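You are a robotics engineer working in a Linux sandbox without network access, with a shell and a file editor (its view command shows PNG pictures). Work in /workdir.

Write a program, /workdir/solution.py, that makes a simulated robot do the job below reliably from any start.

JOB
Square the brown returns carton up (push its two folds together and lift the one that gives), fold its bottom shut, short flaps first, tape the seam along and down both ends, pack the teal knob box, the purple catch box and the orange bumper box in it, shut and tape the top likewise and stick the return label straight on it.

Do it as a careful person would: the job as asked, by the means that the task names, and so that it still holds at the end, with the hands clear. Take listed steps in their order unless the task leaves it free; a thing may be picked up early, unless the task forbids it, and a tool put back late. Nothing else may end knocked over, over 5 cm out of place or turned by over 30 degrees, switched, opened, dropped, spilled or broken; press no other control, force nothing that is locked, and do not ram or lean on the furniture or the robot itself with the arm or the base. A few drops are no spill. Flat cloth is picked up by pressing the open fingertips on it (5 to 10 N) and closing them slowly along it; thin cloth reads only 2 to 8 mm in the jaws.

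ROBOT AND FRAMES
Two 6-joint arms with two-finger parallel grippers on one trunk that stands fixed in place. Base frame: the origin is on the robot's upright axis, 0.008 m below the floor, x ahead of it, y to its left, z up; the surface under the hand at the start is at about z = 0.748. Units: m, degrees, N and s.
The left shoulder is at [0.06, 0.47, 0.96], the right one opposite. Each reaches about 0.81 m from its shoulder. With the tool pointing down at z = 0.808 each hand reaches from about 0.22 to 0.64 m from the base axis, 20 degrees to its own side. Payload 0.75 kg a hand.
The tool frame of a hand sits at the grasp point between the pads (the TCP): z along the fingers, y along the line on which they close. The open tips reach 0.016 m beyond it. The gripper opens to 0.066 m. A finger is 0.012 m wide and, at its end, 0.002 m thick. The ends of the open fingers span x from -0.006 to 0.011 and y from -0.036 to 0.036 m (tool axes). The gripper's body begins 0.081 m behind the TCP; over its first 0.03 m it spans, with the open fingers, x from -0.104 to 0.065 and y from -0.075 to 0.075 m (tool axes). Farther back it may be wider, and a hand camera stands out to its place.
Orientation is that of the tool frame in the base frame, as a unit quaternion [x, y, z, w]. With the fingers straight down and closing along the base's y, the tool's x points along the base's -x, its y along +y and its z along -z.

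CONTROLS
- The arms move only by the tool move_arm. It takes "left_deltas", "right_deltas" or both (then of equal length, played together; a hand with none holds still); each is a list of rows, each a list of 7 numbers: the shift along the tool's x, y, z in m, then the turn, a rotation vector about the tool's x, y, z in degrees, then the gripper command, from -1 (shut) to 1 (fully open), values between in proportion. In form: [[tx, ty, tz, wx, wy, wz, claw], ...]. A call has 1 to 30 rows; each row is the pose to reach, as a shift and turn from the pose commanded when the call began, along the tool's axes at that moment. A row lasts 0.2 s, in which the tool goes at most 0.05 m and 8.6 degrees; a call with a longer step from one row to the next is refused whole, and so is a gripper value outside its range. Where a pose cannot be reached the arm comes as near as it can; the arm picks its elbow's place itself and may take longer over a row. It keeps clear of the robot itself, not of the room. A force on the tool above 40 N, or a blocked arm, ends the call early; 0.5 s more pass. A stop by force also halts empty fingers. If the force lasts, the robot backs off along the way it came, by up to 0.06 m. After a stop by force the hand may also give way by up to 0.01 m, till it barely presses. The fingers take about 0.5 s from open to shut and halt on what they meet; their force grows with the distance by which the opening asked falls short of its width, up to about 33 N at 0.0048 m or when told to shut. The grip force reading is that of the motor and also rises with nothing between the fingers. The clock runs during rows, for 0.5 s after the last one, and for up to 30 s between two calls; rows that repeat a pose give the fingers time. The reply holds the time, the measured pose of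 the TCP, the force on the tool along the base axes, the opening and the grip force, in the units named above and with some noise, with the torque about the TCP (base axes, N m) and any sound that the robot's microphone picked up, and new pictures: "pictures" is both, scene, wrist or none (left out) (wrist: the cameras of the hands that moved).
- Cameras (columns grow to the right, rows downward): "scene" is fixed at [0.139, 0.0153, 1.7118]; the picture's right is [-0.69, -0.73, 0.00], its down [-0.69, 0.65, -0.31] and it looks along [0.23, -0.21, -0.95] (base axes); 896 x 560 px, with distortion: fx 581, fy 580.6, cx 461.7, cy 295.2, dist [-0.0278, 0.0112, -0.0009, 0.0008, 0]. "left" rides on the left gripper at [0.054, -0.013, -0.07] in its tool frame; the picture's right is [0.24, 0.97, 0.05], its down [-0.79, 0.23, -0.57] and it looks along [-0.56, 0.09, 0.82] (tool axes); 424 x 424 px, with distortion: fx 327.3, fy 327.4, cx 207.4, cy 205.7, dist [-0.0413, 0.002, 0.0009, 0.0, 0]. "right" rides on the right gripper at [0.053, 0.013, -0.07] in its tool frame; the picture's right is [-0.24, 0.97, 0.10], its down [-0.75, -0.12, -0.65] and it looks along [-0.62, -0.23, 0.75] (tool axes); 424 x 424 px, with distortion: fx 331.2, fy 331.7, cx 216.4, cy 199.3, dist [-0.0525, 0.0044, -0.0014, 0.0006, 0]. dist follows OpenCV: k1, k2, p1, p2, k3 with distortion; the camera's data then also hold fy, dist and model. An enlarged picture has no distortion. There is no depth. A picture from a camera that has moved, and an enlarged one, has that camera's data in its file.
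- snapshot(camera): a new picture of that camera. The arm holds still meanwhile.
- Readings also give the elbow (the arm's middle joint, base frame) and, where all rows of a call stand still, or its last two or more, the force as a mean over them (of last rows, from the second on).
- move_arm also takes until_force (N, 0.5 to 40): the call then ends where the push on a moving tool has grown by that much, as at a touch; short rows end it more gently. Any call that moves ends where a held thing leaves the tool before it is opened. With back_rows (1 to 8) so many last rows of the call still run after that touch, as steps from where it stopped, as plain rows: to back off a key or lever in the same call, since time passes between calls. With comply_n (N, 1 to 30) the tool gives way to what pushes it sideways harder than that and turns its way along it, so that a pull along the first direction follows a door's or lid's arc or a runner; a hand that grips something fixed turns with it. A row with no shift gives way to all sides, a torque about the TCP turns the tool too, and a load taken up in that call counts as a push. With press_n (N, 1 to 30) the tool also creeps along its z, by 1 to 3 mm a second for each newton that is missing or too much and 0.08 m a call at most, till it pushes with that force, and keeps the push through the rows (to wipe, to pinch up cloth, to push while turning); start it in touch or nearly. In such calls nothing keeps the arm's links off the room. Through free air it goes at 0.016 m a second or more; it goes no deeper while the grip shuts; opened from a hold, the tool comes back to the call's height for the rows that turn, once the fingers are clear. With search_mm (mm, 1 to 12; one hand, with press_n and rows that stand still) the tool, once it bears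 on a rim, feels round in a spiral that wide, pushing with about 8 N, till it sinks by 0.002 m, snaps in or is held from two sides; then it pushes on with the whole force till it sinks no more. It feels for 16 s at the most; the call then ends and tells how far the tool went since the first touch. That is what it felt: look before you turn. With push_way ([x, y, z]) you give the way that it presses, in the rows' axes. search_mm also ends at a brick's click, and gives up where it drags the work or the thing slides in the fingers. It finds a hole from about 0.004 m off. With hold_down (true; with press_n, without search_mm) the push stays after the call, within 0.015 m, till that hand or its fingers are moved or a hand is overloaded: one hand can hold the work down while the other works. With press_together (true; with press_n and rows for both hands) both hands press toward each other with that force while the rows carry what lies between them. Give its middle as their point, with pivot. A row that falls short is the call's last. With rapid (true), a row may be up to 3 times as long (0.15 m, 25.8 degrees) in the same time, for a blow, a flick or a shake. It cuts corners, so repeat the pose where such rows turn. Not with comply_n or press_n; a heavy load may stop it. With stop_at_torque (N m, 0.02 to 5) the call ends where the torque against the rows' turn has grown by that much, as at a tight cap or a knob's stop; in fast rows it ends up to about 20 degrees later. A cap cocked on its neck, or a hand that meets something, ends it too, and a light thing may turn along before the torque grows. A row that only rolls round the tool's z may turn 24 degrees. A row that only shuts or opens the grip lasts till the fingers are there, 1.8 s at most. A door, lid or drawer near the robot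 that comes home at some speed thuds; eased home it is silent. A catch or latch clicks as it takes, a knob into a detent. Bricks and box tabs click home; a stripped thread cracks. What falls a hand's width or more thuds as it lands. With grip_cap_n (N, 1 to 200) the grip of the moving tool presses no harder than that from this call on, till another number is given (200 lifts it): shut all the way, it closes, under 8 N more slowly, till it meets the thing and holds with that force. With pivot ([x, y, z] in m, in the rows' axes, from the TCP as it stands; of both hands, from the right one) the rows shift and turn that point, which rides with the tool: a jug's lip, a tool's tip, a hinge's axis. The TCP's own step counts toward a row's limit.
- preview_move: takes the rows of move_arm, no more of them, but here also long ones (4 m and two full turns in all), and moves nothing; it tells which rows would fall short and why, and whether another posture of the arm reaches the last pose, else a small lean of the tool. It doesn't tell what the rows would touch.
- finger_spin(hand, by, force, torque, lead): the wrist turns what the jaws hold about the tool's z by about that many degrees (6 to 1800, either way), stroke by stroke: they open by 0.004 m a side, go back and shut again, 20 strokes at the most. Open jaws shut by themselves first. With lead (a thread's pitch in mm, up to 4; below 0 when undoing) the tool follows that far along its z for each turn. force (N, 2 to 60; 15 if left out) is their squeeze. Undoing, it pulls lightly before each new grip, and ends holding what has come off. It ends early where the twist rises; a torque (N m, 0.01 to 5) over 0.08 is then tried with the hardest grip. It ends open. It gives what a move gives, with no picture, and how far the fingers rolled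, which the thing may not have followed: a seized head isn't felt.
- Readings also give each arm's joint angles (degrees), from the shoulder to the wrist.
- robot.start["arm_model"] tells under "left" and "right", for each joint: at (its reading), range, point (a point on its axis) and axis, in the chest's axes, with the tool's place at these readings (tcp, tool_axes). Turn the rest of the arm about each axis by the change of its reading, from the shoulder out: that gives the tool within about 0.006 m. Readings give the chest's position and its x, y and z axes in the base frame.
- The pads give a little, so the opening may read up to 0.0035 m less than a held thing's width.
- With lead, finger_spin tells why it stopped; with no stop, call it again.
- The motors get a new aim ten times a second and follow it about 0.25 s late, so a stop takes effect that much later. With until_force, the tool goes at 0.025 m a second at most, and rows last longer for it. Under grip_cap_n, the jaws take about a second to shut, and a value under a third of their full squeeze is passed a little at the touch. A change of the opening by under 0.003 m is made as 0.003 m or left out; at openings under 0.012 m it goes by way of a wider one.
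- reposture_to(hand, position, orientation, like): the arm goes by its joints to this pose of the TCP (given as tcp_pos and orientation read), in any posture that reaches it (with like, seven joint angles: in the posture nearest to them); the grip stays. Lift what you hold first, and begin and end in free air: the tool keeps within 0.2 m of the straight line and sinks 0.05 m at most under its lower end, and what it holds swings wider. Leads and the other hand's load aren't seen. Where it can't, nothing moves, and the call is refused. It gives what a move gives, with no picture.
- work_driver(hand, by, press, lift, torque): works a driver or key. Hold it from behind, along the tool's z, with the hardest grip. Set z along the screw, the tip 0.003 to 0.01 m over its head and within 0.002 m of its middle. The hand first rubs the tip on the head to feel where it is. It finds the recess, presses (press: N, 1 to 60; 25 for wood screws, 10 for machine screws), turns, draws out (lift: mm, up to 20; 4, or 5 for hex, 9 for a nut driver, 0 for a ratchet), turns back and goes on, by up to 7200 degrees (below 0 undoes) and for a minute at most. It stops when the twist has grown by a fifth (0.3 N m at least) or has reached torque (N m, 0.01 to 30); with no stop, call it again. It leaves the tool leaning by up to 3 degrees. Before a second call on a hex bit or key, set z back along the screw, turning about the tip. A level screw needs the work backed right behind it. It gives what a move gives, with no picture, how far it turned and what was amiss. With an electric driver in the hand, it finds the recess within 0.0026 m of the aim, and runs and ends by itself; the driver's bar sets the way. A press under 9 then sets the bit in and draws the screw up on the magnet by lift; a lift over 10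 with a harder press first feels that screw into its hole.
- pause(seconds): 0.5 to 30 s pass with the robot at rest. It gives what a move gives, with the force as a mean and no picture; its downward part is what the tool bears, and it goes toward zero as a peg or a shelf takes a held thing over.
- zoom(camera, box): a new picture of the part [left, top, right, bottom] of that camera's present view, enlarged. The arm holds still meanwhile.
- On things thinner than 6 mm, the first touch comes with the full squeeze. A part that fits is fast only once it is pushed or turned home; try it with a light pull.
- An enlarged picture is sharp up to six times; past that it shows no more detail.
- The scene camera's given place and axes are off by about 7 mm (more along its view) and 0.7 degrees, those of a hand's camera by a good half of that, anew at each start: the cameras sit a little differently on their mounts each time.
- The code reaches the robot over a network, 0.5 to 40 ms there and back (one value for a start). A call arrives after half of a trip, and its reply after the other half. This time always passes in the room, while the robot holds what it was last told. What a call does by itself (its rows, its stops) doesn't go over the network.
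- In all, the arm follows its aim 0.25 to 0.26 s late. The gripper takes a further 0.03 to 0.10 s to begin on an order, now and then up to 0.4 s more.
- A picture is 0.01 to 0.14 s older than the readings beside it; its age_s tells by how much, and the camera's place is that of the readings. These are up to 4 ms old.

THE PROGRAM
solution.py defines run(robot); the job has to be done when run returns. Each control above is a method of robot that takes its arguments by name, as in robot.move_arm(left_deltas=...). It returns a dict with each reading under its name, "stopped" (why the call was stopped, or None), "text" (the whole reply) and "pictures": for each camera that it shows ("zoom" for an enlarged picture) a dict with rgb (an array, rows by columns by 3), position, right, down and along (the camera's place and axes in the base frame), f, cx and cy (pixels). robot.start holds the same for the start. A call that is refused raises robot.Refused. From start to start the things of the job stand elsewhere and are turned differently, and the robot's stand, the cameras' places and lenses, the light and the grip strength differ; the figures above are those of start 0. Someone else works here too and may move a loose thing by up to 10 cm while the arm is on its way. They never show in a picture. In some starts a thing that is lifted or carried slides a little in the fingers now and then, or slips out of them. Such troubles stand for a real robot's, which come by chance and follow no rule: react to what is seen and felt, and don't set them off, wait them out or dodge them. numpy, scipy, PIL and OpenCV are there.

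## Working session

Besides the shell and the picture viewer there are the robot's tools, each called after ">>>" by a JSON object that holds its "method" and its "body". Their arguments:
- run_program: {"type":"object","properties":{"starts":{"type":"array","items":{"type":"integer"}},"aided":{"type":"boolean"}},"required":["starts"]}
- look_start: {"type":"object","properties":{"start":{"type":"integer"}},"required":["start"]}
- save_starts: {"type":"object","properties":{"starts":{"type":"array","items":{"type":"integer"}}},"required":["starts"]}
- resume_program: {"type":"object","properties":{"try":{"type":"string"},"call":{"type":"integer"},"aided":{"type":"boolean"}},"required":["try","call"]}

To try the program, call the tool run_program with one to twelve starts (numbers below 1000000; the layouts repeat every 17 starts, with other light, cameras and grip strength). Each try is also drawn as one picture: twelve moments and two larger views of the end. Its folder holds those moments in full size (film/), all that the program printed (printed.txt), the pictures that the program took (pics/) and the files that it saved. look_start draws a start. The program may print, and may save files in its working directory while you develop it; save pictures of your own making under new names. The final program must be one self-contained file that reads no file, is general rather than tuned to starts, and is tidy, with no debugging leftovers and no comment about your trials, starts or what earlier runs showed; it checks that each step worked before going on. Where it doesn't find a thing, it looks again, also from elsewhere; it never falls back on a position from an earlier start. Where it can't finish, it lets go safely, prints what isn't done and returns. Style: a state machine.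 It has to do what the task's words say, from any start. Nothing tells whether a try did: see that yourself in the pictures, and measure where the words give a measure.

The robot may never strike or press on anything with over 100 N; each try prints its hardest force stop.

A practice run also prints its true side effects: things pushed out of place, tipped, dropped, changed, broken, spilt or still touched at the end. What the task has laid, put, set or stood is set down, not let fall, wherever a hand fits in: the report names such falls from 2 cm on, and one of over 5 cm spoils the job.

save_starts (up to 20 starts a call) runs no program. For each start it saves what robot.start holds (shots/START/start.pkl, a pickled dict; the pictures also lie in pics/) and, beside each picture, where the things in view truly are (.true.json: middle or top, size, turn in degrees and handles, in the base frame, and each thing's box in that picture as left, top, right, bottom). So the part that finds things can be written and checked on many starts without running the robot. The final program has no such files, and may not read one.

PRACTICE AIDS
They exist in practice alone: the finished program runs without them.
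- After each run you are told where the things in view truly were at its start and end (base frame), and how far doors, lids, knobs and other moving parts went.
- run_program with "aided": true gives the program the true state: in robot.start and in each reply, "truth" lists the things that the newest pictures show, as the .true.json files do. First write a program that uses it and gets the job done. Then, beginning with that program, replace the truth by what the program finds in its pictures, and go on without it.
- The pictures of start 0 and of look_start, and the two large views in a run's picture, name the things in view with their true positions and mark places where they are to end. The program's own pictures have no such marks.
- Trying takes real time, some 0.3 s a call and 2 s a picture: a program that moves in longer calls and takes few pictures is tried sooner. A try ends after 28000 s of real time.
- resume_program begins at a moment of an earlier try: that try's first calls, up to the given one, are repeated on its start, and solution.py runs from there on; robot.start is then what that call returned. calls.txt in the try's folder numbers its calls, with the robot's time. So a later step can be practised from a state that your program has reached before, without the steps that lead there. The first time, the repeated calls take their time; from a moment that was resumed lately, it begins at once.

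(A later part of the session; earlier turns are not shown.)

```bash
cd /workdir && cat src/p9c_job.py && cat exp/dev.py
```

```text
# ---------------------------------------------------------------- the job

class State(enum.Enum):
    SURVEY = "finding the things"
    MAKE_ROOM = "making room to work"
    OPEN_UP = "opening the carton"
    SQUARE = "squaring the carton up"
    STAND_UP = "standing the carton bottom up"
    FOLD_SHORT = "folding the short flaps"
    FOLD_LONG = "folding the long flaps"
    TAKE_GUN = "taking the tape gun"
    TAPE = "taping the seam"
    RETURN_GUN = "putting the tape gun back"
    TURN_OVER = "turning the carton over"
    PACK = "packing the boxes"
    TAKE_LABEL = "taking the label"
    STICK_LABEL = "sticking the label on"
    WITHDRAW = "drawing the hands back"
    DONE = "done"


class Job:
    """The state machine. Each state has a method of its name that returns the next state."""

    def __init__(self, robot):
        self.mover = Mover(robot)
        self.bench = Bench(self.mover)
        self.packed = []

    @property
    def carton(self):
        return self.bench.things[CARTON]

    def set_up(self, posture):
        goal = work_spot(self.bench, posture)
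        LOG("spot", goal.params[:4])
        clear_boxes(self.bench, [goal.footprint])
        carry(self.bench, goal)

    def survey(self):
        for hand in HANDS:
            self.mover.anchor(hand)
        self.bench.survey()
        LOG("edge", self.bench.edge)
        return State.MAKE_ROOM

    def make_room(self):
        bench = self.bench
        goal = place_to_open(bench)
        LOG("drag", (goal - bench.things[FLAT].params)[:2])
        clear_boxes(bench, [placed(slab, *pose_of(goal)) for slab in (SHEET, LEFT_OF_SHEET)])
        if np.linalg.norm(goal - bench.things[FLAT].params) > 0.01:
            drag_flat(bench, goal)
        return State.OPEN_UP

    def open_up(self):
        pop_open(self.bench)
        return State.SQUARE

    def square(self):
        overfold(self.bench)
        if abs(self.carton.corner - 90) > 8:
            raise Setback("the carton is not square")
        return State.STAND_UP

    def stand_up(self):
        self.set_up(BOTTOM_UP)
        return State.FOLD_SHORT

    def fold_short(self):
        for side in SHORT_FLAPS:
            fold_flap(self.bench, side)
            crease_flap(self.bench, side)
        self.bench.look(CARTON, flaps=SHORT_FLAPS)
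        return State.FOLD_LONG

    def fold_long(self):
        for side in LONG_FLAPS:
            fold_flap(self.bench, side)
        self.bench.look(CARTON, flaps=LONG_FLAPS)
        return State.TAKE_GUN

    def take_gun(self):
        take_gun(self.bench)
        return State.TAPE

    def tape(self):
        tape_seam(self.bench)
        return State.RETURN_GUN

    def return_gun(self):
        return_gun(self.bench)
        return State.TURN_OVER if self.carton.posture == BOTTOM_UP else State.TAKE_LABEL

    def turn_over(self):
        self.set_up(UPRIGHT)
        return State.PACK

    def pack(self):
        name = BOXES[len(self.packed)]
        pack_box(self.bench, self.bench.things[name])
        self.packed.append(name)
        return State.PACK if len(self.packed) < len(BOXES) else State.FOLD_SHORT

    def take_label(self):
        take_label(self.bench)
        return State.STICK_LABEL

    def stick_label(self):
        stick_label(self.bench)
        return State.WITHDRAW

    def withdraw(self):
        self.bench.park()
        return State.DONE


def run(robot):
    robot = Spy(robot)
    if STATE: tag, job = RESTORE(robot); state = State[tag]
    else: job, state = Job(robot), State.SURVEY
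    try:
        while True:
            SAVE(state.name, job)
            if state.name in (STOP, 'DONE'): break
            state = getattr(job, state.name.lower())()
    except Exception as e:
        LOG('FAIL', ' < '.join(f.name + ':' + str(f.lineno) for f in traceback.extract_tb(e.__traceback__)[::-1]), repr(e)); job.bench.eyes.scene(vec(0.42, -0.15, 0.8), 0.4); LOG('T')
```

```bash
cd /workdir && cat src/p1_geometry.py src/p2_motion.py
```

```text
"""Erects, tapes, packs and labels the returns carton with two arms.

Lengths are in metres, angles in degrees and forces in newtons, all in the base frame.
A hand's pose is (place of its fingertips, rotation matrix); a waypoint adds the claw command.
"""
import enum
import functools
import itertools
import math
from collections import namedtuple

import cv2
import numpy as np
from scipy.optimize import least_squares
from scipy.sparse import coo_matrix
from scipy.sparse.csgraph import connected_components, dijkstra
from scipy.spatial.transform import Rotation


class Setback(Exception):
    """A step did not have the effect that it should have."""


# ---------------------------------------------------------------- geometry

X, Y, Z = np.eye(3)
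Slab = namedtuple("Slab", "centre axes half")


def vec(*values):
    return np.array(values, float)


def unit(v):
    return v / np.linalg.norm(v, axis=-1, keepdims=True)


def sin(angle):
    return np.sin(np.radians(angle))


def cos(angle):
    return np.cos(np.radians(angle))


def wrap(angle, period=360):
    return (angle + period / 2) % period - period / 2


def heading(azimuth):
    return vec(cos(azimuth), sin(azimuth), 0)


def azimuth_of(v):
    return math.degrees(math.atan2(v[1], v[0]))


def turn(axis, angle):
    """Rotation about the x (0), y (1) or z (2) axis; an array of angles gives a stack."""
    i, j = (axis + 1) % 3, (axis + 2) % 3
    matrix = np.zeros(np.shape(angle) + (3, 3))
    matrix[..., axis, axis] = 1
    matrix[..., i, i] = matrix[..., j, j] = cos(angle)
    matrix[..., j, i] = sin(angle)
    matrix[..., i, j] = -matrix[..., j, i]
    return matrix


def to_vector(matrix):
    return Rotation.from_matrix(matrix).as_rotvec(degrees=True)


def to_matrix(vector):
    return Rotation.from_rotvec(vector, degrees=True).as_matrix()


def angle_between(first, second):
    return math.degrees(math.acos(np.clip((np.sum(first * second) - 1) / 2, -1, 1)))


def aim(azimuth, pitch, roll=0):
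    """Fingers toward an azimuth, `pitch` below level; without roll they close horizontally."""
    return turn(2, azimuth) @ turn(1, 90 + pitch) @ turn(2, roll)


def frame(along, closing):
    """Fingers along one direction, closing as nearly as possible along another."""
    z = unit(along)
    y = unit(closing - z * (closing @ z))
    return np.column_stack([np.cross(y, z), y, z])


def distance_to(slab, points):
    """Signed distance from points to a slab."""
    beyond = np.abs((points - slab.centre) @ slab.axes) - slab.half
    return np.linalg.norm(np.maximum(beyond, 0), axis=-1) + np.minimum(beyond.max(-1), 0)


# ---------------------------------------------------------------- arm model

LEFT, RIGHT = HANDS = ("left", "right")
SHOULDER = {LEFT: vec(0.06, 0.47, 0.96), RIGHT: vec(0.06, -0.47, 0.96)}
MIRROR = {LEFT: vec(-1, 1, 1, -1, 1, -1), RIGHT: np.ones(6)}
UPPER_ARM = vec(0.05955, 0, 0.3)
FOREARM = 0.3
HAND_LENGTH = 0.2157
TIPS_PAST_TCP = 0.016
PAD_MIDDLE = vec(0.003, 0, 0)
CAMERA_PLACE = vec(0.054, 0, -0.086)
JOINT_LOW = vec(-170, -100, 42, -174, -102, -174)
JOINT_HIGH = vec(170, 68, 172, 174, 123, 174)
JOINT_STIFFNESS = vec(70, 265, 227, 78, 37, 10.4)  # N m per radian
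SHOULDER_PLATE = Slab(vec(-0.12, 0, 0.73), np.eye(3), vec(0.3, 0.62, 0.105))

# Balls (x, y, z, radius) that cover the hand, in its axes and from its fingertips.
FINGER_BALLS = np.array([(0.002, 0.002, -0.007, 0.007), (0, 0.007, -0.024, 0.012),
                         (0, 0.012, -0.046, 0.018), (0, 0.012, -0.072, 0.026)])
BODY_BALLS = np.array([(0, y, -0.106, 0.026) for y in (-0.053, -0.02, 0.02, 0.053)]
                      + [(0, 0, z, 0.038) for z in (-0.145, -0.18, -0.216)]
                      + [(0.05, 0, -0.098, 0.022), (-0.05, 0, -0.145, 0.028),
                         (-0.098, 0, -0.138, 0.035)])
NO_BALLS = np.zeros((0, 4))


def chain(hand, q):
    """Elbow, wrist, forearm axes and hand axes for joint angles (or a stack of them)."""
    base = turn(2, q[..., 0])
    elbow = SHOULDER[hand] + base @ turn(1, q[..., 1]) @ UPPER_ARM
    forearm = base @ turn(1, q[..., 1] + q[..., 2] - 90)
    axes = forearm @ turn(0, q[..., 3]) @ turn(1, q[..., 4]) @ turn(0, q[..., 5]) @ turn(1, 90)
    return elbow, elbow + FOREARM * forearm[..., 0], forearm, axes


def forward(hand, q):
    _, wrist, _, axes = chain(hand, q)
    return wrist + HAND_LENGTH * axes[..., 2], axes


def inverse(hand, place, axes):
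    """Joint angles for a pose; out of reach, those of the stretched arm."""
    wrist = place - HAND_LENGTH * axes[:, 2] - SHOULDER[hand]
    upper, span = np.linalg.norm(UPPER_ARM), np.linalg.norm(wrist)
    kink = math.degrees(math.atan2(UPPER_ARM[0], UPPER_ARM[2]))

    def corner(a, b, opposite):
        return math.degrees(math.acos(np.clip((a * a + b * b - opposite ** 2) / (2 * a * b), -1, 1)))

    waist = azimuth_of(wrist)
    shoulder = math.degrees(math.acos(wrist[2] / span)) - corner(upper, span, FOREARM) - kink
    elbow = 180 - corner(upper, FOREARM, span) + kink
    rest = (turn(2, waist) @ turn(1, shoulder + elbow - 90)).T @ axes @ turn(1, -90)
    wrist_angles = np.degrees([math.atan2(rest[1, 0], -rest[2, 0]),
                               math.acos(np.clip(rest[0, 0], -1, 1)),
                               math.atan2(rest[0, 1], rest[0, 2])])
    return vec(waist, shoulder, elbow, *wrist_angles)


def other_wrist(q):
    """The joint angles that give the same pose with the wrist bent the other way."""
    return wrap(q * (1, 1, 1, 1, -1, 1) + (0, 0, 0, 180, 0, 180))


def nearest(q, like):
    ways = like + wrap(np.array([q, other_wrist(q)]) - like)
    return ways[abs(ways - like).sum(1).argmin()]


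def deflection(hand, q, point, force):
    """How far the soft joints must be aimed beyond q to exert a force at a point."""
    elbow, wrist, forearm, axes = chain(hand, q)
    directions = np.array([Z, forearm[:, 1], forearm[:, 1], forearm[:, 0],
                           forearm @ turn(0, q[3]) @ Y, axes[:, 2]])
    origins = np.array([SHOULDER[hand], SHOULDER[hand], elbow, wrist, wrist, wrist])
    return np.degrees(np.cross(directions, point - origins) @ force / JOINT_STIFFNESS)


def friction_lead(q, sense):
    """How far the joints must be aimed beyond q against their sag and friction."""
    forearm = turn(1, q[1] + q[2] - 90) @ turn(0, q[3])
    fingers = forearm @ turn(1, q[4]) @ X
    hand = 0.15 * np.cross(Z, fingers)
    elbow = 0.6 * forearm[0, 0] + 0.15 * fingers[0]
    load = vec(0, sin(q[1] + 11.2) + elbow, elbow, hand @ forearm[:, 0], hand @ forearm[:, 1], 0)
    friction = vec(0.13, 0.15, 0.25, 0.27, 0.3, 0.19) + vec(0, 0.61, 0.42, 0, 0, 0) * abs(load)
    return sense * friction - vec(0, 0.94, 0.66, 3.3, 2.3, 0) * load


def hand_balls(claw):
    finger = FINGER_BALLS + vec(0, 0.0165 * (claw + 1), 0, 0)
    return np.vstack([finger, finger * vec(1, -1, 1, 1), BODY_BALLS])


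def arm_balls(hand, q, claw, cargo=NO_BALLS):
    """Centres and radii of balls that cover an arm and what it holds."""
    elbow, wrist, _, axes = chain(hand, q)
    elbow, wrist = elbow[..., None, :], wrist[..., None, :]
    local = np.vstack([hand_balls(claw), cargo])
    share = np.linspace(0, 0.85, 6)[:, None]
    centres = [wrist + (local[:, :3] + HAND_LENGTH * Z) @ np.swapaxes(axes, -1, -2),
               elbow + share * (wrist - elbow), elbow + share * (SHOULDER[hand] - elbow)]
    return np.concatenate(centres, -2), np.r_[local[:, 3], [0.042] * 6, [0.06] * 6]


# ---------------------------------------------------------------- motion

ROW_TIME = 0.2
JOINT_STEP = vec(5, 4.5, 6, 10, 8, 10)  # degrees per row through free air
SAFE_GAP = 0.03
MOST_LAG = 0.045  # a hand that trails its command by much more counts as blocked
NOUGHT = np.zeros(3)
OPEN, SHUT = 1.0, -1.0

# Where a hand's fingertips are to be, how it is turned, its claw and the force that it exerts.
Waypoint = namedtuple("Waypoint", "place axes claw force", defaults=[NOUGHT])

# What a hand holds: its name and weight and, in the hand's axes, its covering balls, its centre
# of mass, the point with which it presses and a direction that must not come to point downward.
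Cargo = namedtuple("Cargo", "name weight balls centre nose upside", defaults=[NOUGHT] * 3)
EMPTY = Cargo(None, 0, NO_BALLS)


def moved(waypoint, by):
    """The waypoint shifted and relieved of its force."""
    return Waypoint(waypoint.place + by, waypoint.axes, waypoint.claw)


def line(start, end, count):
    """Evenly spaced waypoints after `start` and up to `end`."""
    shares = np.arange(1, count + 1)[:, None] / count
    turns = start.axes @ to_matrix(shares * to_vector(start.axes.T @ end.axes))
    return [Waypoint(start.place + share * (end.place - start.place), axes, end.claw,
                     start.force + share * (end.force - start.force)) for share, axes in zip(shares, turns)]


def rows_needed(start, end, speed):
    return math.ceil(max(np.linalg.norm(end.place - start.place) / (speed * ROW_TIME),
                         np.linalg.norm(end.force - start.force) / 2, angle_between(start.axes, end.axes) / 6, 1))


def rows_apart(q, other_q):
    return np.linalg.norm((q - other_q) / JOINT_STEP, axis=-1)


def joint_line(start, end):
    return np.linspace(start, end, int(2 * rows_apart(start, end)) + 2)


def claw_for(opening):
    return min(opening / 0.033 - 1, OPEN)


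class Arm:
    """One arm: its calibration, what it was last told and what it holds."""

    def __init__(self, hand):
        self.hand = hand
        self.offset = np.zeros(6)  # true joint angles less the read ones
        self.mount = np.zeros(6)  # shift and turn of its camera from the stated place
        self.sense = np.zeros(6)  # the way each joint last moved
        self.claw, self.force = OPEN, NOUGHT
        self.cargo = EMPTY
        self.q = None  # true joint angles that it is meant to have
        self.sent = None  # TCP pose that the robot holds as its command

    @property
    def pose(self):
        return forward(self.hand, self.q)

    @property
    def waypoint(self):
        return Waypoint(*self.pose, self.claw, self.force)

    def margin(self, q):
        """Degrees left to the nearest joint limit."""
        read = q - self.offset
        return np.minimum(read - JOINT_LOW, JOINT_HIGH - read).min(-1)

    def follow(self, q, path):
        """The joint angles at each of some closely spaced waypoints, going on from q."""
        return [q := nearest(inverse(self.hand, waypoint.place, waypoint.axes), q) for waypoint in path]

    def postures(self, path):
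        """The joint angles at each waypoint, with the wrist bent the way that suits the whole path."""
        q = [inverse(self.hand, path[0].place, path[0].axes)]
        for start, end in zip(path, path[1:]):
            q += self.follow(q[-1], [end])
            if abs(q[-1][3] - q[-2][3]) > 30 or q[-1][4] * q[-2][4] < 0:
                q[-1] = self.follow(q[-2], line(start, end, rows_needed(start, end, 0.07)))[-1]
        q = np.array(q)
        other = other_wrist(q[0]) + (q - q[0]) * (1, 1, 1, 1, -1, 1)
        return max(q, other, key=lambda way: min(self.margin(way).min(), 30) - abs(way[0] - self.q).sum() / 60)

    def balls(self, q=None, claw=None):
        return arm_balls(self.hand, self.q if q is None else q,
                         self.claw if claw is None else claw, self.cargo.balls)

    def strained(self):
        """The joint angles to aim at, so that the soft joints bear the cargo and exert the force."""
        place, axes = self.pose
        return (self.q + deflection(self.hand, self.q, place + axes @ self.cargo.centre, self.cargo.weight * Z)
                + deflection(self.hand, self.q, place + axes @ self.cargo.nose, self.force))

    def rows(self, steps):
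        """Rows for move_arm that bring the arm truly to each (q, claw, force) in turn."""
        origin, origin_axes = self.sent
        rows = []
        for step in steps:
            before = self.strained()
            self.q, self.claw, self.force = step
            self.sense = np.clip(self.sense + (self.strained() - before) / 0.3, -1, 1)
            place, axes = forward(self.hand, self.strained() + friction_lead(self.q, self.sense) - self.offset)
            self.sent = place - TIPS_PAST_TCP * axes[:, 2], axes
            shift = (self.sent[0] - origin) @ origin_axes
            rows.append([float(v) for v in (*shift, *to_vector(origin_axes.T @ axes), self.claw)])
        return rows


class Mover:
    """Moves both arms, along straight lines or on planned paths round the known obstacles."""

    def __init__(self, robot):
        self.robot = robot
        self.reading = robot.start
        self.arms = {hand: Arm(hand) for hand in HANDS}
        self.obstacles = {"shoulder plate": [SHOULDER_PLATE]}
        self.sounds = []

    def read_pose(self, hand):
        axes = Rotation.from_quat(self.reading[hand + "_orientation"]).as_matrix()
        return vec(*self.reading[hand + "_tcp_pos"]), axes

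    def read_joints(self, hand):
        place, axes = self.read_pose(hand)
        return nearest(inverse(hand, place + TIPS_PAST_TCP * axes[:, 2], axes),
                       MIRROR[hand] * np.delete(self.reading[hand + "_joint angles"], 2))

    def true_joints(self, hand):
        return self.read_joints(hand) + self.arms[hand].offset

    def true_pose(self, hand):
        return forward(hand, self.true_joints(hand))

    def error(self, hand):
        return self.true_pose(hand)[0] - self.arms[hand].pose[0]

    def closing_in(self):
        """How much nearer to each other the hands are than their waypoints."""
        return (self.error(LEFT) - self.error(RIGHT)) @ unit(self.arms[RIGHT].pose[0] - self.arms[LEFT].pose[0])

    def opening(self, hand):
        return self.reading[hand + "_gripper_width"]

    def adopt(self, hand):
        """Takes the measured pose as the commanded one, as the robot does after a stop."""
        arm = self.arms[hand]
        arm.sent, arm.q = self.read_pose(hand), self.true_joints(hand)
        arm.sense, arm.force = np.zeros(6), NOUGHT

    def anchor(self, hand):
        """Commands the present pose outright, so that later rows have a known origin."""
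        self.adopt(hand)
        self.reading = self.robot.reposture_to(
            hand=hand, position=list(self.reading[hand + "_tcp_pos"]),
            orientation=list(self.reading[hand + "_orientation"]),
            like=list(self.reading[hand + "_joint angles"]))

    def play(self, steps, hold=1, **options):
        """Plays a list of (q, claw, force) for each hand named, one row apiece."""
        length = max(map(len, steps.values())) + hold
        steps = {hand: s + s[-1:] * (length - len(s)) for hand, s in steps.items()}
        for first in range(0, length, 30):
            rows = {hand + "_deltas": self.arms[hand].rows(s[first:first + 30])
                    for hand, s in steps.items()}
            self.reading = self.robot.move_arm(**rows, **options)
            self.sounds += str(self.reading.get("heard") or "").replace(",", " ").split()
            if self.reading["stopped"]:
                for hand in steps:
                    self.adopt(hand)
                raise Setback(f"the move was stopped: {self.reading['stopped']}")
            if any("out of reach" in key for key in self.reading):
                for hand in steps:
                    self.anchor(hand)
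                raise Setback("a move fell short")
        for hand in steps:
            self.arms[hand].q = nearest(self.arms[hand].q, self.true_joints(hand))

    def go(self, speed=0.12, hold=1, **paths):
        """Takes each hand named along straight lines through its waypoints, in step."""
        lines = {hand: [self.arms[hand].waypoint] for hand in paths}
        for ends in zip(*paths.values()):
            count = max(rows_needed(lines[hand][-1], end, speed) for hand, end in zip(paths, ends))
            for hand, end in zip(paths, ends):
                lines[hand] += line(lines[hand][-1], end, count)
        joints = {hand: np.array(self.arms[hand].follow(self.arms[hand].q, lines[hand])) for hand in paths}
        splits = np.ceil(np.max([abs(np.diff(q, axis=0)).max(1) for q in joints.values()], axis=0) / 10 + 1e-6)
        steps = {}
        for hand, q in joints.items():
            margins = self.arms[hand].margin(q)
            if margins.min() < min(margins[0] - 0.5, 0):
                LOG("reach", hand, q[margins.argmin()], margins.argmin(), len(q))
                raise Setback(f"a move is beyond the {hand} arm's reach")
            steps[hand] = [(part, waypoint.claw, waypoint.force)
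                           for start, end, waypoint, split in zip(q, q[1:], lines[hand][1:], splits)
                           for part in np.linspace(start, end, int(split) + 1)[1:]]
        self.play(steps, hold)

    def shift(self, speed=0.12, hold=1, **shifts):
        self.go(speed, hold, **{hand: [moved(self.arms[hand].waypoint, by)] for hand, by in shifts.items()})

    def grip(self, hand, claw, hold=3, **options):
        self.play({hand: [(self.arms[hand].q, claw, self.arms[hand].force)]}, hold, **options)

    def wait(self, seconds):
        self.reading = self.robot.pause(seconds=seconds)

    def clearance(self, hand, q, claw=None, ignore=(), other_q=None):
        """Least gap to the obstacles, and to the other arm unless "arm" is to be ignored."""
        centres, radii = self.arms[hand].balls(q, claw)
        gaps = [(distance_to(slab, centres) - radii).min(-1)
                for name, slabs in self.obstacles.items() if name not in ignore for slab in slabs]
        column = Slab(SHOULDER[hand] - 0.06 * Z, np.eye(3), vec(0.06, 0.06, 0.1))
        gaps.append((distance_to(column, centres) - radii)[..., :-12].min(-1))
        if "arm" not in ignore:
            others, other_radii = self.arms[LEFT if hand == RIGHT else RIGHT].balls(other_q)
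            apart = np.linalg.norm(centres[..., None, :] - others[..., None, :, :], axis=-1)
            gaps.append((apart - radii[:, None] - other_radii).min((-1, -2)))
        return np.min(gaps, axis=0)

    def ease(self, hand, path, ignore=()):
        """How easily a hand passes through waypoints: 1 with ample room, below 0 not at all."""
        q = self.arms[hand].postures(path)
        gaps = self.clearance(hand, q, max(waypoint.claw for waypoint in path), ("arm", *ignore))
        return min((self.arms[hand].margin(q).min() - 1) / 8, (q[:, 2].min() - 48) / 12,
                   0.45 + abs(q[:, 4]).min() / 50, gaps.min() / 0.015, 1)

    def plan(self, hand, goal, claw, other_q):
        """Joint angles, row by row, of a free route: random trees grown from both ends, then pulled taut."""
        arm = self.arms[hand]
        ends = np.array([arm.q, goal])
        end_gaps = self.clearance(hand, ends, claw, other_q=other_q) - 0.004
        random = np.random.default_rng(0)

        def reached(start, end):
            way = joint_line(start, end)
            wanted = np.minimum((end_gaps + 0.004 * rows_apart(way[:, None], ends)).min(1), SAFE_GAP)
            free = self.clearance(hand, way, claw, other_q=other_q) > wanted
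            free &= (forward(hand, way)[1] @ arm.cargo.upside)[:, 2] > -0.2
            return end if free.all() else way[max(free.argmin() - 2, 0)]

        def grown(tree, target):
            route = min(tree, key=lambda route: rows_apart(route[-1], target))
            tree.append(route + [reached(route[-1], target)])
            return tree[-1][-1]

        trees, target = ([[arm.q]], [[goal]]), goal
        for attempt in range(1, 500):
            meeting = grown(trees[1 - attempt % 2], target)
            if grown(trees[attempt % 2], meeting) is meeting:
                break
            spread = min(1 + attempt / 8, 7)
            target = arm.q + np.clip(random.uniform(-0.3, 1.3), 0, 1) * (goal - arm.q)
            target += random.normal(size=6) * random.uniform(0, spread) * JOINT_STEP
            target[1] -= random.uniform(0, 8 * spread)
            target = target.clip(JOINT_LOW + 8, JOINT_HIGH - 8)
        else:
            raise Setback(f"there is no free path for the {hand} arm")
        corners = trees[0][-1] + trees[1][-1][-2::-1]
        route = np.vstack([joint_line(a, b) for a, b in zip(corners, corners[1:])])
        for _ in range(60 * (attempt > 1)):
            first, last = np.sort(random.integers(-4, len(route) + 4, 2)).clip(0, len(route) - 1)
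            if (reached(route[first], route[last]) == route[last]).all():
                route = np.vstack([route[:first], joint_line(route[first], route[last]), route[last + 1:]])
        return self.paced(hand, route)

    @staticmethod
    def paced(hand, q):
        """Spreads rows over a path in joint space, easing in and out."""
        places, axes = forward(hand, q)
        effort = np.max([np.linalg.norm(np.diff(places, axis=0), axis=1) / 0.036,
                         [angle_between(a, b) / 6.5 for a, b in zip(axes, axes[1:])],
                         abs(np.diff(q, axis=0) / JOINT_STEP).max(1)], axis=0)
        done = np.r_[0, np.cumsum(effort + 1e-9)]
        pace = np.r_[0.4, np.ones(math.ceil(done[-1]) - 1), 0.5, 0.2]
        marks = np.cumsum(pace) / pace.sum() * done[-1]
        return np.column_stack([np.interp(marks, done, joint) for joint in q.T])

    def travel(self, hold=1, **paths):
        """Takes each hand named to the start of its path on a free route; both at once where that is safe."""
        routes = {}
        for hand, path in paths.items():
            arm = self.arms[hand]
            goal = arm.postures(path)[0]
            if arm.margin(goal) < 0:
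                LOG("reach", hand, goal)
                raise Setback(f"a place is beyond the {hand} arm's reach")
            other_q = next(iter(routes.values()))[-1] if routes else None
            routes[hand] = self.plan(hand, goal, max(path[0].claw, arm.claw), other_q)
        steps = {hand: [(q, paths[hand][0].claw, NOUGHT) for q in route] for hand, route in routes.items()}
        if len(routes) == 2:
            rows = np.arange(max(map(len, routes.values())))
            left, right = (routes[hand].take(rows, axis=0, mode="clip") for hand in HANDS)
            gaps = self.clearance(LEFT, left, ignore=self.obstacles, other_q=right)
            if gaps.min() < min(SAFE_GAP, gaps[0], gaps[-1]):
                first = next(iter(paths))
                self.play({first: steps.pop(first)}, 0)
        self.play(steps, hold)
```

```bash
cd /workdir && cat src/p6_bench.py
```

```text
# ---------------------------------------------------------------- the opened carton

CARTON, TABLE = "carton", "table"
LYING, BOTTOM_UP, UPRIGHT = 90, 0, 180  # its postures, by its roll about its length
FAR_END, LEFT_SIDE, NEAR_END, RIGHT_SIDE = SIDES = range(4)  # a quarter turn apart
SHORT_FLAPS, LONG_FLAPS = [FAR_END, NEAR_END], [LEFT_SIDE, RIGHT_SIDE]
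END_FACE = HALF_LENGTH + BOARD


class Carton:
    """The opened carton: x, y, yaw, table height, corner angle and its four upper flaps' angles.

    While it lies on a long wall, x and y are those of that wall's middle.
    """

    def __init__(self, posture, params):
        self.posture, self.params, self.lying = posture, params, posture == LYING
        self.yaw, self.corner, self.flaps = params[2], params[4], params[5:]
        self.along, self.across = heading(self.yaw), heading(self.yaw + 90)
        self.centre, self.axes = pose_of(params)
        if posture == LYING:
            self.axes = self.axes @ turn(0, 90)
            self.centre += BOARD * Z + HALF_WIDTH * self.axes @ heading(self.corner)
        else:
            self.centre += (HALF_HEIGHT + BOARD / 2 + FLAP * (posture == BOTTOM_UP)) * Z

    def with_flaps(self, sides, angle):
        return Carton(self.posture, np.r_[self.params[:5], np.where(np.isin(SIDES, sides), angle, self.flaps)])

    def roll_to(self, other):
        return wrap(other.posture - self.posture)

    def top(self, along=0.0, across=0.0, up=0.0):
        """A point, from the middle of the upper face as it is when shut."""
        return self.centre + self.axes @ vec(along, across, up + HALF_HEIGHT + BOARD / 2)

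    @property
    def footprint(self):
        """The space that it takes up when standing, with some to spare."""
        return Slab(self.centre, self.axes, vec(END_FACE + 0.02, HALF_WIDTH + 0.02, 0.2))

    def hinge(self, side):
        """The middle of an upper flap's crease, and axes whose x points out of the carton."""
        if side in LONG_FLAPS:
            middle, axes, height = HALF_WIDTH * heading(self.corner + 90 * side - 90), turn(2, 90 * side), HALF_HEIGHT
        else:
            middle, axes = HALF_LENGTH * heading(90 * side), turn(2, self.corner + 90 * side - 90)
            height = HALF_HEIGHT - BOARD
        return self.centre + self.axes @ (middle + axes @ vec(BOARD / 2, 0, height)), self.axes @ axes

    def outline(self):
        parts = []
        for side in SIDES:
            hinge, axes = self.hinge(side)
            short = side in SHORT_FLAPS
            length, height, count = (HALF_WIDTH, HALF_HEIGHT - BOARD, 5) if short else (HALF_LENGTH, HALF_HEIGHT, 7)
            flap, bent = vec(BOARD / 2, length - BOARD * short, FLAP / 2), axes @ turn(1, -self.flaps[side])
            wall = Slab(hinge - height * axes[:, 2], axes, vec(BOARD / 2, length, height))
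            parts += [slab_outline(wall, (0, count * (self.posture == UPRIGHT), 4)),
                      slab_outline(Slab(hinge + FLAP / 2 * bent[:, 2], bent, flap), (0, count, 3))]
            if self.posture != UPRIGHT:
                parts.append(slab_outline(Slab(hinge - (2 * height + FLAP / 2) * axes[:, 2], axes, flap), (0, count, 3)))
        return assemble(parts)

    @property
    def slabs(self):
        return self.outline.slabs

    def sighted(self, views, others, flaps=(), corners=()):
        """The carton as the views show it, or None; the flaps named may be at any angle."""
        fitter = Fitter(lambda params: Carton(self.posture, params).outline, views, others)
        leeway = vec(0.01, 0.01, 4, 0, 3, *[3 * (self.posture != LYING)] * 4)

        def swept(params, index, values):
            return fitter.search([np.r_[params[:index], value, params[index + 1:]] for value in values], blur=0.002)[0]

        def settled(params):
            for side in flaps:
                params = swept(params, 5 + side, range(-12, 115, 3))
            return fitter.refine(params, leeway)

        starts = [np.r_[self.params[:4], corner, self.flaps] for corner in corners or [self.corner]]
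        near = settled(fitter.locate(starts, leeway, 0.03, (-5, 0, 5), 0.005, 2))
        far = fitter.locate([near], leeway, 0.14, range(-36, 37, 4), 0.008, 2)
        if fitter.support(far) > 1.15 * fitter.support(near):
            near = settled(far)
        LOG("carton", near, fitter.support(near), fitter.support(far))
        return Carton(self.posture, near) if fitter.support(near) > 0.15 else None


# ---------------------------------------------------------------- the bench

SURVEY_JOINTS = {
    LEFT: [(-60, 15, 107, 77, 42, 29), (-53, 12, 93, 13, 60, -63), (-40, 9, 110, -44, 31, -23),
           (-14, -10, 139, -84, 29, -105), (-31, 29, 60, -59, 60, -119), (-17, 28, 62, -53, 76, -13),
           (-10, 2, 114, -37, 82, -2)],
    RIGHT: [(22, -23, 142, -52, 29, -72), (51, 25, 97, -82, 75, -54), (41, 18, 89, -9, 61, 67),
            (14, 14, 78, 45, 61, 120), (35, 24, 72, 16, 67, 33), (5, 20, 81, 59, 87, -2),
            (10, -30, 150, 78, 39, -5)]}


def block(low, high):
    return Slab((vec(*low) + high) / 2, np.eye(3), (vec(*high) - low) / 2)


def easiest(choices, rate):
    """The first choice that rates as easy, else the best one; with its rating."""
    best = None, -np.inf
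    for choice in choices:
        best = max(best, (choice, rate(choice)), key=lambda pair: pair[1])
        if best[1] >= 0.6:
            break
    return best


def bearing(hand, point):
    """The azimuth of a point from a hand's shoulder."""
    return azimuth_of(point - SHOULDER[hand])


class Bench:
    """What is known of the table and the things on it, and the looking that keeps it true."""

    def __init__(self, mover):
        self.mover, self.eyes = mover, Eyes(mover)
        self.things = things_of_the_job()
        self.table = self.edge = self.own_area = None
        self.survey_views = []
        mover.obstacles["unknown"] = [block((0.1, -1, 0), (1.3, 1, 0.86)), block((0.6, -1, 0), (1.3, 1, 1))]

    def others(self, name):
        return [slab for other in self.things if other != name for slab in self.mover.obstacles.get(other, [])]

    def room(self, slabs, names):
        """The least gap between some slabs and the things named."""
        points = np.vstack([self.things[name].outline.points for name in names])
        return min(distance_to(slab, points).min() for slab in slabs)

    def note(self, name, thing=None):
        """Records where a thing now is."""
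        self.things[name] = thing or self.things[name]
        self.mover.obstacles[name] = self.things[name].slabs

    def survey(self):
        """Looks at the table from all round, calibrates the arms and cameras and finds the things."""
        views = self.survey_views
        aside = 8 * sin(5 * len(views)) * vec(1, 0, 0, 0, 0, 1)
        for pair in zip(*SURVEY_JOINTS.values()):
            self.mover.travel(hold=2, **{h: [Waypoint(*forward(h, aside + q), OPEN)] for h, q in zip(HANDS, pair)})
            views += [self.eyes.wrist(hand) for hand in HANDS]
        self.park()
        views += [self.eyes.scene(vec(0.47, y, 0.75), 0.29) for y in (0.22, -0.1, -0.42)]
        self.table = table_height(self.eyes.calibrate(views))
        DUMP("survey", views)
        for name, thing in self.things.items():
            thing.params = None
            if not thing.find(views, self.table, self.others(name)):
                raise Setback(f"the {name} was not found")
            self.note(name)
        foot, facing = self.things[GUIDE].pose
        self.edge = min(table_edge(views, self.table, self.others(GUN)), foot[0] - 0.33)
        corners = np.vstack([thing.outline.points[:, :2] for thing in self.things.values()])
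        self.own_area = cv2.convexHull(np.vstack([corners, corners * (0, 1) + (self.edge, 0)]).astype(np.float32))
        border = max(self.things[name].params[1] for name in BOXES) + 0.06
        self.mover.obstacles[TABLE] = [block((0.15, -1, 0), (1.3, 1, self.table))]
        self.mover.obstacles["unknown"] = [
            placed(Slab(LEAFLET.centre - 0.05 * LEAFLET.axes[:, 2], LEAFLET.axes, vec(0.15, 0.25, 0.05)), foot, facing),
            block((0.15, border, 0), (1.3, 1, self.table + 0.03)),
            block(self.things[LABEL].pose[0] + (-0.03, 0.08, 0), (1.3, 1, self.table + 0.08)),
            block(foot + (-0.05, 0.55, 0), (1.3, 1, self.table + 0.27)),
            block((foot[0] + 0.2, -1, 0), (1.3, 1, self.table + 0.3))]
        views.clear()

    def park(self, hands=HANDS):
        """Folds arms back to where they hide least of the table from the scene camera."""
        spots = level_grid((0.28, -0.6), (0.76, 0.36), 0.75, 0.05)
        goals = {}
        for hand in hands:
            arm = self.mover.arms[hand]
            choices = [vec(waist * MIRROR[hand][0], -35, 125, 0, 80, 0) for waist in range(0, -121, -20)]
            q = min(choices, key=lambda q: behind_balls(self.eyes.overview.place, spots, *arm.balls(q)).sum())
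            goals[hand] = [Waypoint(*forward(hand, q), arm.claw)]
        self.mover.travel(**goals)

    def watch(self, target, hands=HANDS, aside=0):
        """Draws hands back to where their cameras show a place and they hardly hide it."""
        around = target + level_grid((-0.12, -0.12), (0.13, 0.13), 0, 0.04)
        goals = {}
        for hand in hands:
            arm = self.mover.arms[hand]

            def cost(waypoint):
                q = inverse(hand, waypoint.place, waypoint.axes)
                hidden = behind_balls(self.eyes.overview.place, around, *arm.balls(q)).mean()
                return 2 * hidden + abs((q - arm.q) / JOINT_STEP).max() / 60 - self.mover.ease(hand, [waypoint])

            choices = []
            for swing, pitch, distance in itertools.product((-35, -15, 5, 25), (36, 48, 60), (0.3, 0.4, 0.5)):
                azimuth = bearing(hand, target) - MIRROR[hand][0] * (swing + aside)
                axes = aim(azimuth, pitch + 34)
                choices.append(Waypoint(target - distance * aim(azimuth, pitch)[:, 2] - axes @ CAMERA_PLACE, axes, OPEN))
            goals[hand] = [min(choices, key=cost)]
        self.mover.travel(hold=2, **goals)

    def look(self, name, hands=HANDS, step_back=False, **loose):
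        """Sees where a thing now is; where the present views fail, from other places."""
        thing = self.things[name]
        middle = thing.top() if name == CARTON else np.mean([slab.centre for slab in thing.slabs], axis=0)
        free = [hand for hand in HANDS if self.mover.arms[hand].cargo is EMPTY]
        for attempt in range(step_back, 4):
            if attempt > step_back:
                hands = free
            if attempt and hands:
                self.watch(middle, hands, 20 * (attempt == 3))
            views = [self.eyes.scene(middle, 0.3 if name in (FLAT, CARTON, GUN) else 0.2)]
            views += [self.eyes.wrist(hand) for hand in hands]
            DUMP(name.split()[0], views, thing=thing.params, posture=getattr(thing, "posture", None), others=self.others(name), loose=loose)
            if name == CARTON:
                found = thing.sighted(views, self.others(name), **loose)
            else:
                found = thing.find(views, self.table, self.others(name)) and thing
            if found:
                self.note(name, found)
                return found
        raise Setback(f"the {name} was not found")

    def approach(self, name, plan):
        """Brings the hands to the start of a plan, made anew as long as the thing is seen to have moved.

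        `plan` gives a list of waypoints for each hand; the last such plan is returned.
        """
        paths = plan()
        for _ in range(4):
            self.mover.travel(hold=2, **paths)
            self.look(name, [hand for hand in paths if self.mover.arms[hand].cargo is EMPTY])
            paths = plan()
            here = {hand: self.mover.arms[hand].waypoint for hand in paths}
            if all(np.linalg.norm(path[0].place - here[hand].place) < 0.02
                   and angle_between(path[0].axes, here[hand].axes) < 12 for hand, path in paths.items()):
                return paths
        raise Setback(f"the {name} does not stay in one place")
```

```bash
cd /workdir && cat src/p7_carton.py
```

```text
# ---------------------------------------------------------------- opening the carton

SHEET = Slab(HALF_WIDTH * X, np.eye(3), vec(HALF_WIDTH + HALF_LENGTH, HALF_HEIGHT + FLAP, 0.015))
LEFT_OF_SHEET = Slab(-HALF_LENGTH * X, np.eye(3), vec(0.046, HALF_HEIGHT + FLAP, 0.045))
FLAT_CORNER = 2
# Corner angles with the force between the folds; then with the push on the upper fold, along and down.
SQUEEZE = [(2, 0), (2, 16), (8, 16), (18, 14), (30, 11), (45, 8), (60, 6.5), (72, 6), (80, 6)]
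OVERFOLD = [(82, 6, 17), (95, 4, 16), (105, 2.5, 12), (115, 2, 9), (125, 2, 7), (136, 2.5, 6)]
EASE_OFF = [(120, 2, 2), (105, 1.5, 1), (90, 0, 0), (78, 0, 0)]


def folds(params, corner):
    """The lying carton's low left fold and its right one, at a corner angle."""
    origin, axes = pose_of(params)
    low = origin + axes @ vec(-HALF_LENGTH, 0, BOARD)
    return low, low + 2 * axes @ vec(HALF_LENGTH + HALF_WIDTH * cos(corner), 0, HALF_WIDTH * sin(corner))


def slid(params, by):
    return np.r_[params[:2] + by[:2], params[2:]]


def squeeze_path(hand, params, start, offset, swing, pitch):
    """Down beside a fold, then against it and along with it as the carton opens from a corner angle."""
    along, across = heading(params[2]), heading(params[2] + 90)
    reach = np.linalg.norm((folds(params, start)[1] - SHOULDER[RIGHT])[:2])
    path = []
    for corner, force in SQUEEZE:
        corner = max(corner, start)
        low, high = folds(params, corner)
        push = min(force, MOST_LAG * JOINT_STIFFNESS[0] / reach ** 2) * unit(high - low)
        if hand == LEFT:
            place = low + offset * across - (0.002 + BOARD * sin(corner)) * along - 0.0025 * Z
            path.append(Waypoint(place, aim(params[2] + swing, pitch, -90), SHUT, 0.6 * push * (1, 1, 0) - 9 * Z))
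        else:
            axes = aim(params[2] + 180 + swing, np.interp(corner, (10, 80), (pitch, 74)))
            path.append(Waypoint(high + offset * across + 0.0005 * Z + 0.003 * axes[:, 0], axes, -0.4, -push))
    beside = moved(path[0], 0.006 * along if hand == RIGHT else 0.002 * Z - 0.005 * along)
    return [moved(beside, 0.1 * Z), moved(beside, 0.03 * Z), beside] + path


def best_squeeze(mover, params, corner, ignore=()):
    """Paths for both hands with the flat carton at a place, and how easy they are."""
    styles = {LEFT: itertools.product((0, -0.02, 0.02), (0, 15), (52, 57, 62, 45)),
              RIGHT: itertools.product((0, -0.02, 0.02), (0,), (62, 70, 78))}
    paths, eases = {}, {}
    for hand in HANDS:
        paths[hand], eases[hand] = easiest(
            (squeeze_path(hand, params, corner, *style) for style in styles[hand]),
            lambda path: mover.ease(hand, path[2::3], (FLAT, CARTON, TABLE, *ignore)))
    return paths, min(eases.values())


def place_to_open(bench):
    """The flat carton's parameters at the nearest place where both hands get at its folds."""
    params = bench.things[FLAT].params

    def room(by, slab):
        return bench.room([placed(slab, *pose_of(slid(params, by)))], (GUN, LABEL, GUIDE))

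    def clamp_room(params):
        tube, standing = (Carton(posture, np.r_[params[:4], 90, 0, 0, 0, 0]) for posture in (LYING, BOTTOM_UP))
        return easiest((clamp_path(LEFT, tube, standing, *style)[:5] for style in CLAMP_STYLES[LEFT][:3]),
                       lambda path: bench.mover.ease(LEFT, path, (FLAT, *BOXES)))[1]

    def rate(by):
        if by.any() and (params[0] + by[0] < bench.edge + 0.09
                         or min(room(share * by, SHEET) for share in (0.5, 1)) < min(room(NOUGHT, SHEET), 0.006)):
            return -9
        return min(best_squeeze(bench.mover, slid(params, by), FLAT_CORNER, BOXES)[1], clamp_room(slid(params, by)),
                   1 + room(by, LEFT_OF_SHEET) / 0.01 - 2) + 0.3 * (not by.any())

    shifts = [length * heading(way) for length in (0.015, 0.03, 0.05, 0.07, 0.1, 0.13) for way in range(270, -90, -20)]
    return slid(params, easiest([NOUGHT] + shifts, rate)[0])


def drag_flat(bench, goal):
    """The open right fingertips press on the flat carton and slide it."""
    flat = bench.things[FLAT]

    def drag_path(pitch):
        origin, axes = flat.pose
        by = pose_of(goal)[0] - origin
        place = origin + axes @ vec(HALF_WIDTH, 0, FOLD_HEIGHT + BOARD)
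        down = Waypoint(place, aim(bearing(RIGHT, place), pitch), OPEN, -8 * Z)
        return [moved(down, 0.1 * Z), moved(down, 0.005 * Z), down, down._replace(force=3 * unit(by) - 8 * Z),
                Waypoint(place + by, down.axes, OPEN, 3 * unit(by) - 8 * Z), moved(down, by), moved(down, by + 0.06 * Z)]

    bench.mover.go(0.06, **bench.approach(FLAT, lambda: {RIGHT: easiest(
        map(drag_path, (80, 90, 100, 65)), lambda path: bench.mover.ease(RIGHT, path, (FLAT, TABLE)))[0]}))
    flat.params = goal
    bench.note(FLAT)


def pop_open(bench):
    """Pushes the two folds together and lifts the right one until the carton stands nearly square."""
    mover = bench.mover
    name = CARTON if CARTON in bench.things else FLAT

    def plan():
        params = bench.things[name].params
        return best_squeeze(mover, params, params[4] if name == CARTON else FLAT_CORNER)[0]

    def go(speed, part):
        mover.go(speed, **{hand: path[part] for hand, path in paths.items()})
        TRACE(mover, bench, True)
        return mover.closing_in()

    paths = bench.approach(name, plan)
    go(0.07, slice(1, 4))
    sag = mover.error(RIGHT)[2] * Z
    paths[RIGHT][3:5] = [waypoint._replace(place=waypoint.place - sag) for waypoint in paths[RIGHT][3:5]]
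    squeezed = go(0.04, slice(3, 5))
    if not -0.007 < go(0.04, slice(5, 8)) - squeezed < 0.02 or squeezed > 0.02:
        go(0.06, slice(6, 0, -1))
        raise Setback("the carton has not opened")
    bench.note(CARTON, Carton(LYING, np.r_[bench.things[name].params[:4], 88, 0, 0, 0, 0]))
    mover.obstacles.pop(FLAT, None)
    go(0.05, slice(8, None))


def overfold(bench):
    """With the right fingers in the upper fold, bends the creases on so far that they spring back to square."""
    mover = bench.mover
    carton, start = bench.things[CARTON], mover.arms[RIGHT].waypoint

    def held(corner, push, down):
        by = folds(carton.params, corner)[1] - folds(carton.params, SQUEEZE[-1][0])[1]
        return Waypoint(start.place + by, start.axes, start.claw, -push * carton.along - down * Z)

    mover.go(right=[held(*OVERFOLD[0])])
    mover.go(left=[moved(mover.arms[LEFT].waypoint, up * Z - back * carton.along)
                   for up, back in ((0.01, 0.004), (0.07, 0.03), (0.15, 0.14))])
    TRACE(mover, bench, True)
    for step in OVERFOLD[1:]:
        mover.go(0.05, right=[held(*step)])
        TRACE(mover, bench, step[0] in (105, 136))
    mover.wait(20)
    mover.go(0.05, right=[held(*step) for step in EASE_OFF])
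    mover.shift(right=0.05 * Z + 0.02 * carton.along)
    bench.look(CARTON, step_back=True, corners=range(20, 110, 5))


# ---------------------------------------------------------------- carrying and turning it

CLAMP_FORCE = 10
CLAMP_STYLES = {LEFT: [(swing, pitch, 90) for pitch in (30, 42, 18) for swing in (0, 25, -25)],
                RIGHT: [(swing, pitch, roll) for pitch in (35, 45, 25) for swing in (0, 25) for roll in (0, 60, -60)]}
# For the posture that the carton is brought into: where it is clamped, from the middles of its
# end walls and in its axes as it then stands.
CLAMP_OFFSET = {BOTTOM_UP: 0.024 * Y, UPRIGHT: 0.008 * Z}


def clamp_path(hand, carton, goal, swing, pitch, roll):
    """The way of a hand that bears on an end wall while the carton is lifted, rolled and set down.

    The shut right fingers are a pivot. The open left ones drive the roll; on the open tube they
    stand side by side across the wall, which keeps the tube square.
    """
    spin, offset = carton.roll_to(goal), CLAMP_OFFSET[goal.posture]
    high = vec(*goal.centre[:2], goal.params[3] + 0.175)
    rolling_yaw = min(carton.yaw, -55)
    stations = [(carton.centre, carton.yaw, 0, 1), (vec(*carton.centre[:2], high[2] - 0.02), carton.yaw, 0, 0.7)]
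    stations += [(high, rolling_yaw, share, 0) for share in np.linspace(0, 1, 9)]
    stations += [(high, (rolling_yaw + goal.yaw) / 2, 1, 0.4), (high - 0.02 * Z, goal.yaw, 1, 0.8),
                 (goal.centre + 0.001 * Z, goal.yaw, 1, 1)]
    path = []
    for centre, yaw, share, lean in stations:
        inward = heading(yaw + 180 * (hand == RIGHT))
        point = centre - (END_FACE + 0.002) * inward + turn(2, yaw) @ turn(0, (share - 1) * spin) @ offset
        if hand == RIGHT:
            axes = aim(np.clip(90 + swing, yaw + 140, yaw + 180), pitch, roll)
        elif carton.lying:
            axes = aim(yaw, lean * pitch) if share == 1 else aim(yaw + lean * swing, lean * 12, roll + share * spin)
        else:
            axes = aim(yaw + lean * swing, lean * pitch, roll + share * spin)
            point -= 0.034 * sin(lean * pitch) * inward
        path.append(Waypoint(point - axes @ PAD_MIDDLE, axes, OPEN if hand == LEFT else SHUT, CLAMP_FORCE * inward))
    first, last = (moved(waypoint, -0.02 * unit(waypoint.force)) for waypoint in (path[0], path[-1]))
    return [moved(first, 0.07 * Z - 0.02 * unit(path[0].force)), first, moved(path[0], NOUGHT), *path,
            moved(path[-1], NOUGHT), last, moved(last, 0.05 * Z - 0.01 * unit(path[-1].force))]


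def best_clamp(mover, carton, goal, ignore=()):
    paths, eases = {}, {}
    for hand in HANDS:
        paths[hand], eases[hand] = easiest((clamp_path(hand, carton, goal, *style) for style in CLAMP_STYLES[hand]),
                                           lambda path: mover.ease(hand, path, (FLAT, CARTON, *ignore)))
    return paths, min(eases.values())


def carry(bench, goal):
    """Takes the carton between both hands and sets it down as `goal` stands."""
    mover = bench.mover
    paths = bench.approach(CARTON, lambda: best_clamp(mover, bench.things[CARTON], goal)[0])

    def go(speed, start, end=None):
        mover.go(speed, **{hand: path[start:end] for hand, path in paths.items()})

    go(0.08, 1, 2)
    go(0.04, 2, 4)
    for start, end in ((4, 5), (5, 6), (6, 10), (10, 14), (14, -4)):
        go(0.08, start, end)
        TRACE(mover, bench, True)
        if mover.closing_in() > 0.014:
            raise Setback("the carton has slipped out of the hands")
    go(0.05, -4, -3)
    TRACE(mover, bench, True)
    go(0.06, -3)
    bench.note(CARTON, goal)
    return bench.look(CARTON, step_back=True)


# ---------------------------------------------------------------- folding its flaps

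def fold_path(carton, side, sense, lean):
    """The shut fingertips press on a flap's edge, draw it inward and end on its face."""
    hinge, axes = carton.hinge(side)
    out = axes[:, 0]
    hand = frame(lean * out - Z, sense * axes[:, 1])
    start = carton.flaps[side]
    path = []
    for angle in [start, *np.linspace(start, 95, 10)]:
        radius = np.interp(angle, (30, 60), (FLAP, FLAP - 0.014))
        place = hinge + radius * (cos(angle) * Z - sin(angle) * out) + sin(angle) * BOARD / 2 * Z
        place = place + np.interp(angle, (20, 50), (0, 0.005)) * out - 0.003 * hand[:, 0]
        force = -np.interp(angle, (15, 50), (7, 3.5)) * Z - np.interp(angle - start, (0, 10, 40), (0, 1.5, 0.5)) * out
        path.append(Waypoint(place, hand, SHUT, force * bool(path)))
    return [moved(path[0], 0.03 * Z), *path, moved(path[-1], 0.03 * Z + 0.015 * out), moved(path[-1], 0.1 * Z + 0.04 * out)]


def crease_path(carton, side):
    """The open fingers go down astride an end wall and pinch its flap against it."""
    hinge, axes = carton.hinge(side)
    out = axes[:, 0]
    hand = frame(0.27 * out + 0.2 * carton.across - Z, -carton.along)
    middle = hinge - 0.014 * out + 0.025 * carton.across
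    down = [Waypoint(middle + height * Z + outward * out, hand, claw) for height, outward, claw in
            ((0.1, 0, OPEN), (0.04, 0, OPEN), (-0.02, 0, OPEN), (-0.03, 0, 0.4), (-0.038, 0.003, 0.1))]
    return down + [down[-1]._replace(claw=-0.35)] * 12 + down[-2::-1]


def best_fold(mover, carton, side):
    styles = itertools.product((0, 0.2, -0.2, 0.35, -0.35), (1, -1))
    return easiest((fold_path(carton, side, sense, lean) for lean, sense in styles),
                   lambda path: mover.ease(RIGHT, path[::2], (FLAT, CARTON)))


def fold_flap(bench, side):
    path = bench.approach(CARTON, lambda: {RIGHT: best_fold(bench.mover, bench.things[CARTON], side)[0]})[RIGHT]
    for part in (path[:3], path[3:6], path[6:12], path[12:]):
        bench.mover.go(0.05, 2, right=part)
        TRACE(bench.mover, bench, True, bench.things[CARTON].top())
    bench.note(CARTON, bench.things[CARTON].with_flaps([side], 50))


def crease_flap(bench, side):
    bench.mover.go(0.05, **bench.approach(CARTON, lambda: {RIGHT: crease_path(bench.things[CARTON], side)}))
    bench.note(CARTON, bench.things[CARTON].with_flaps([side], 92))
```

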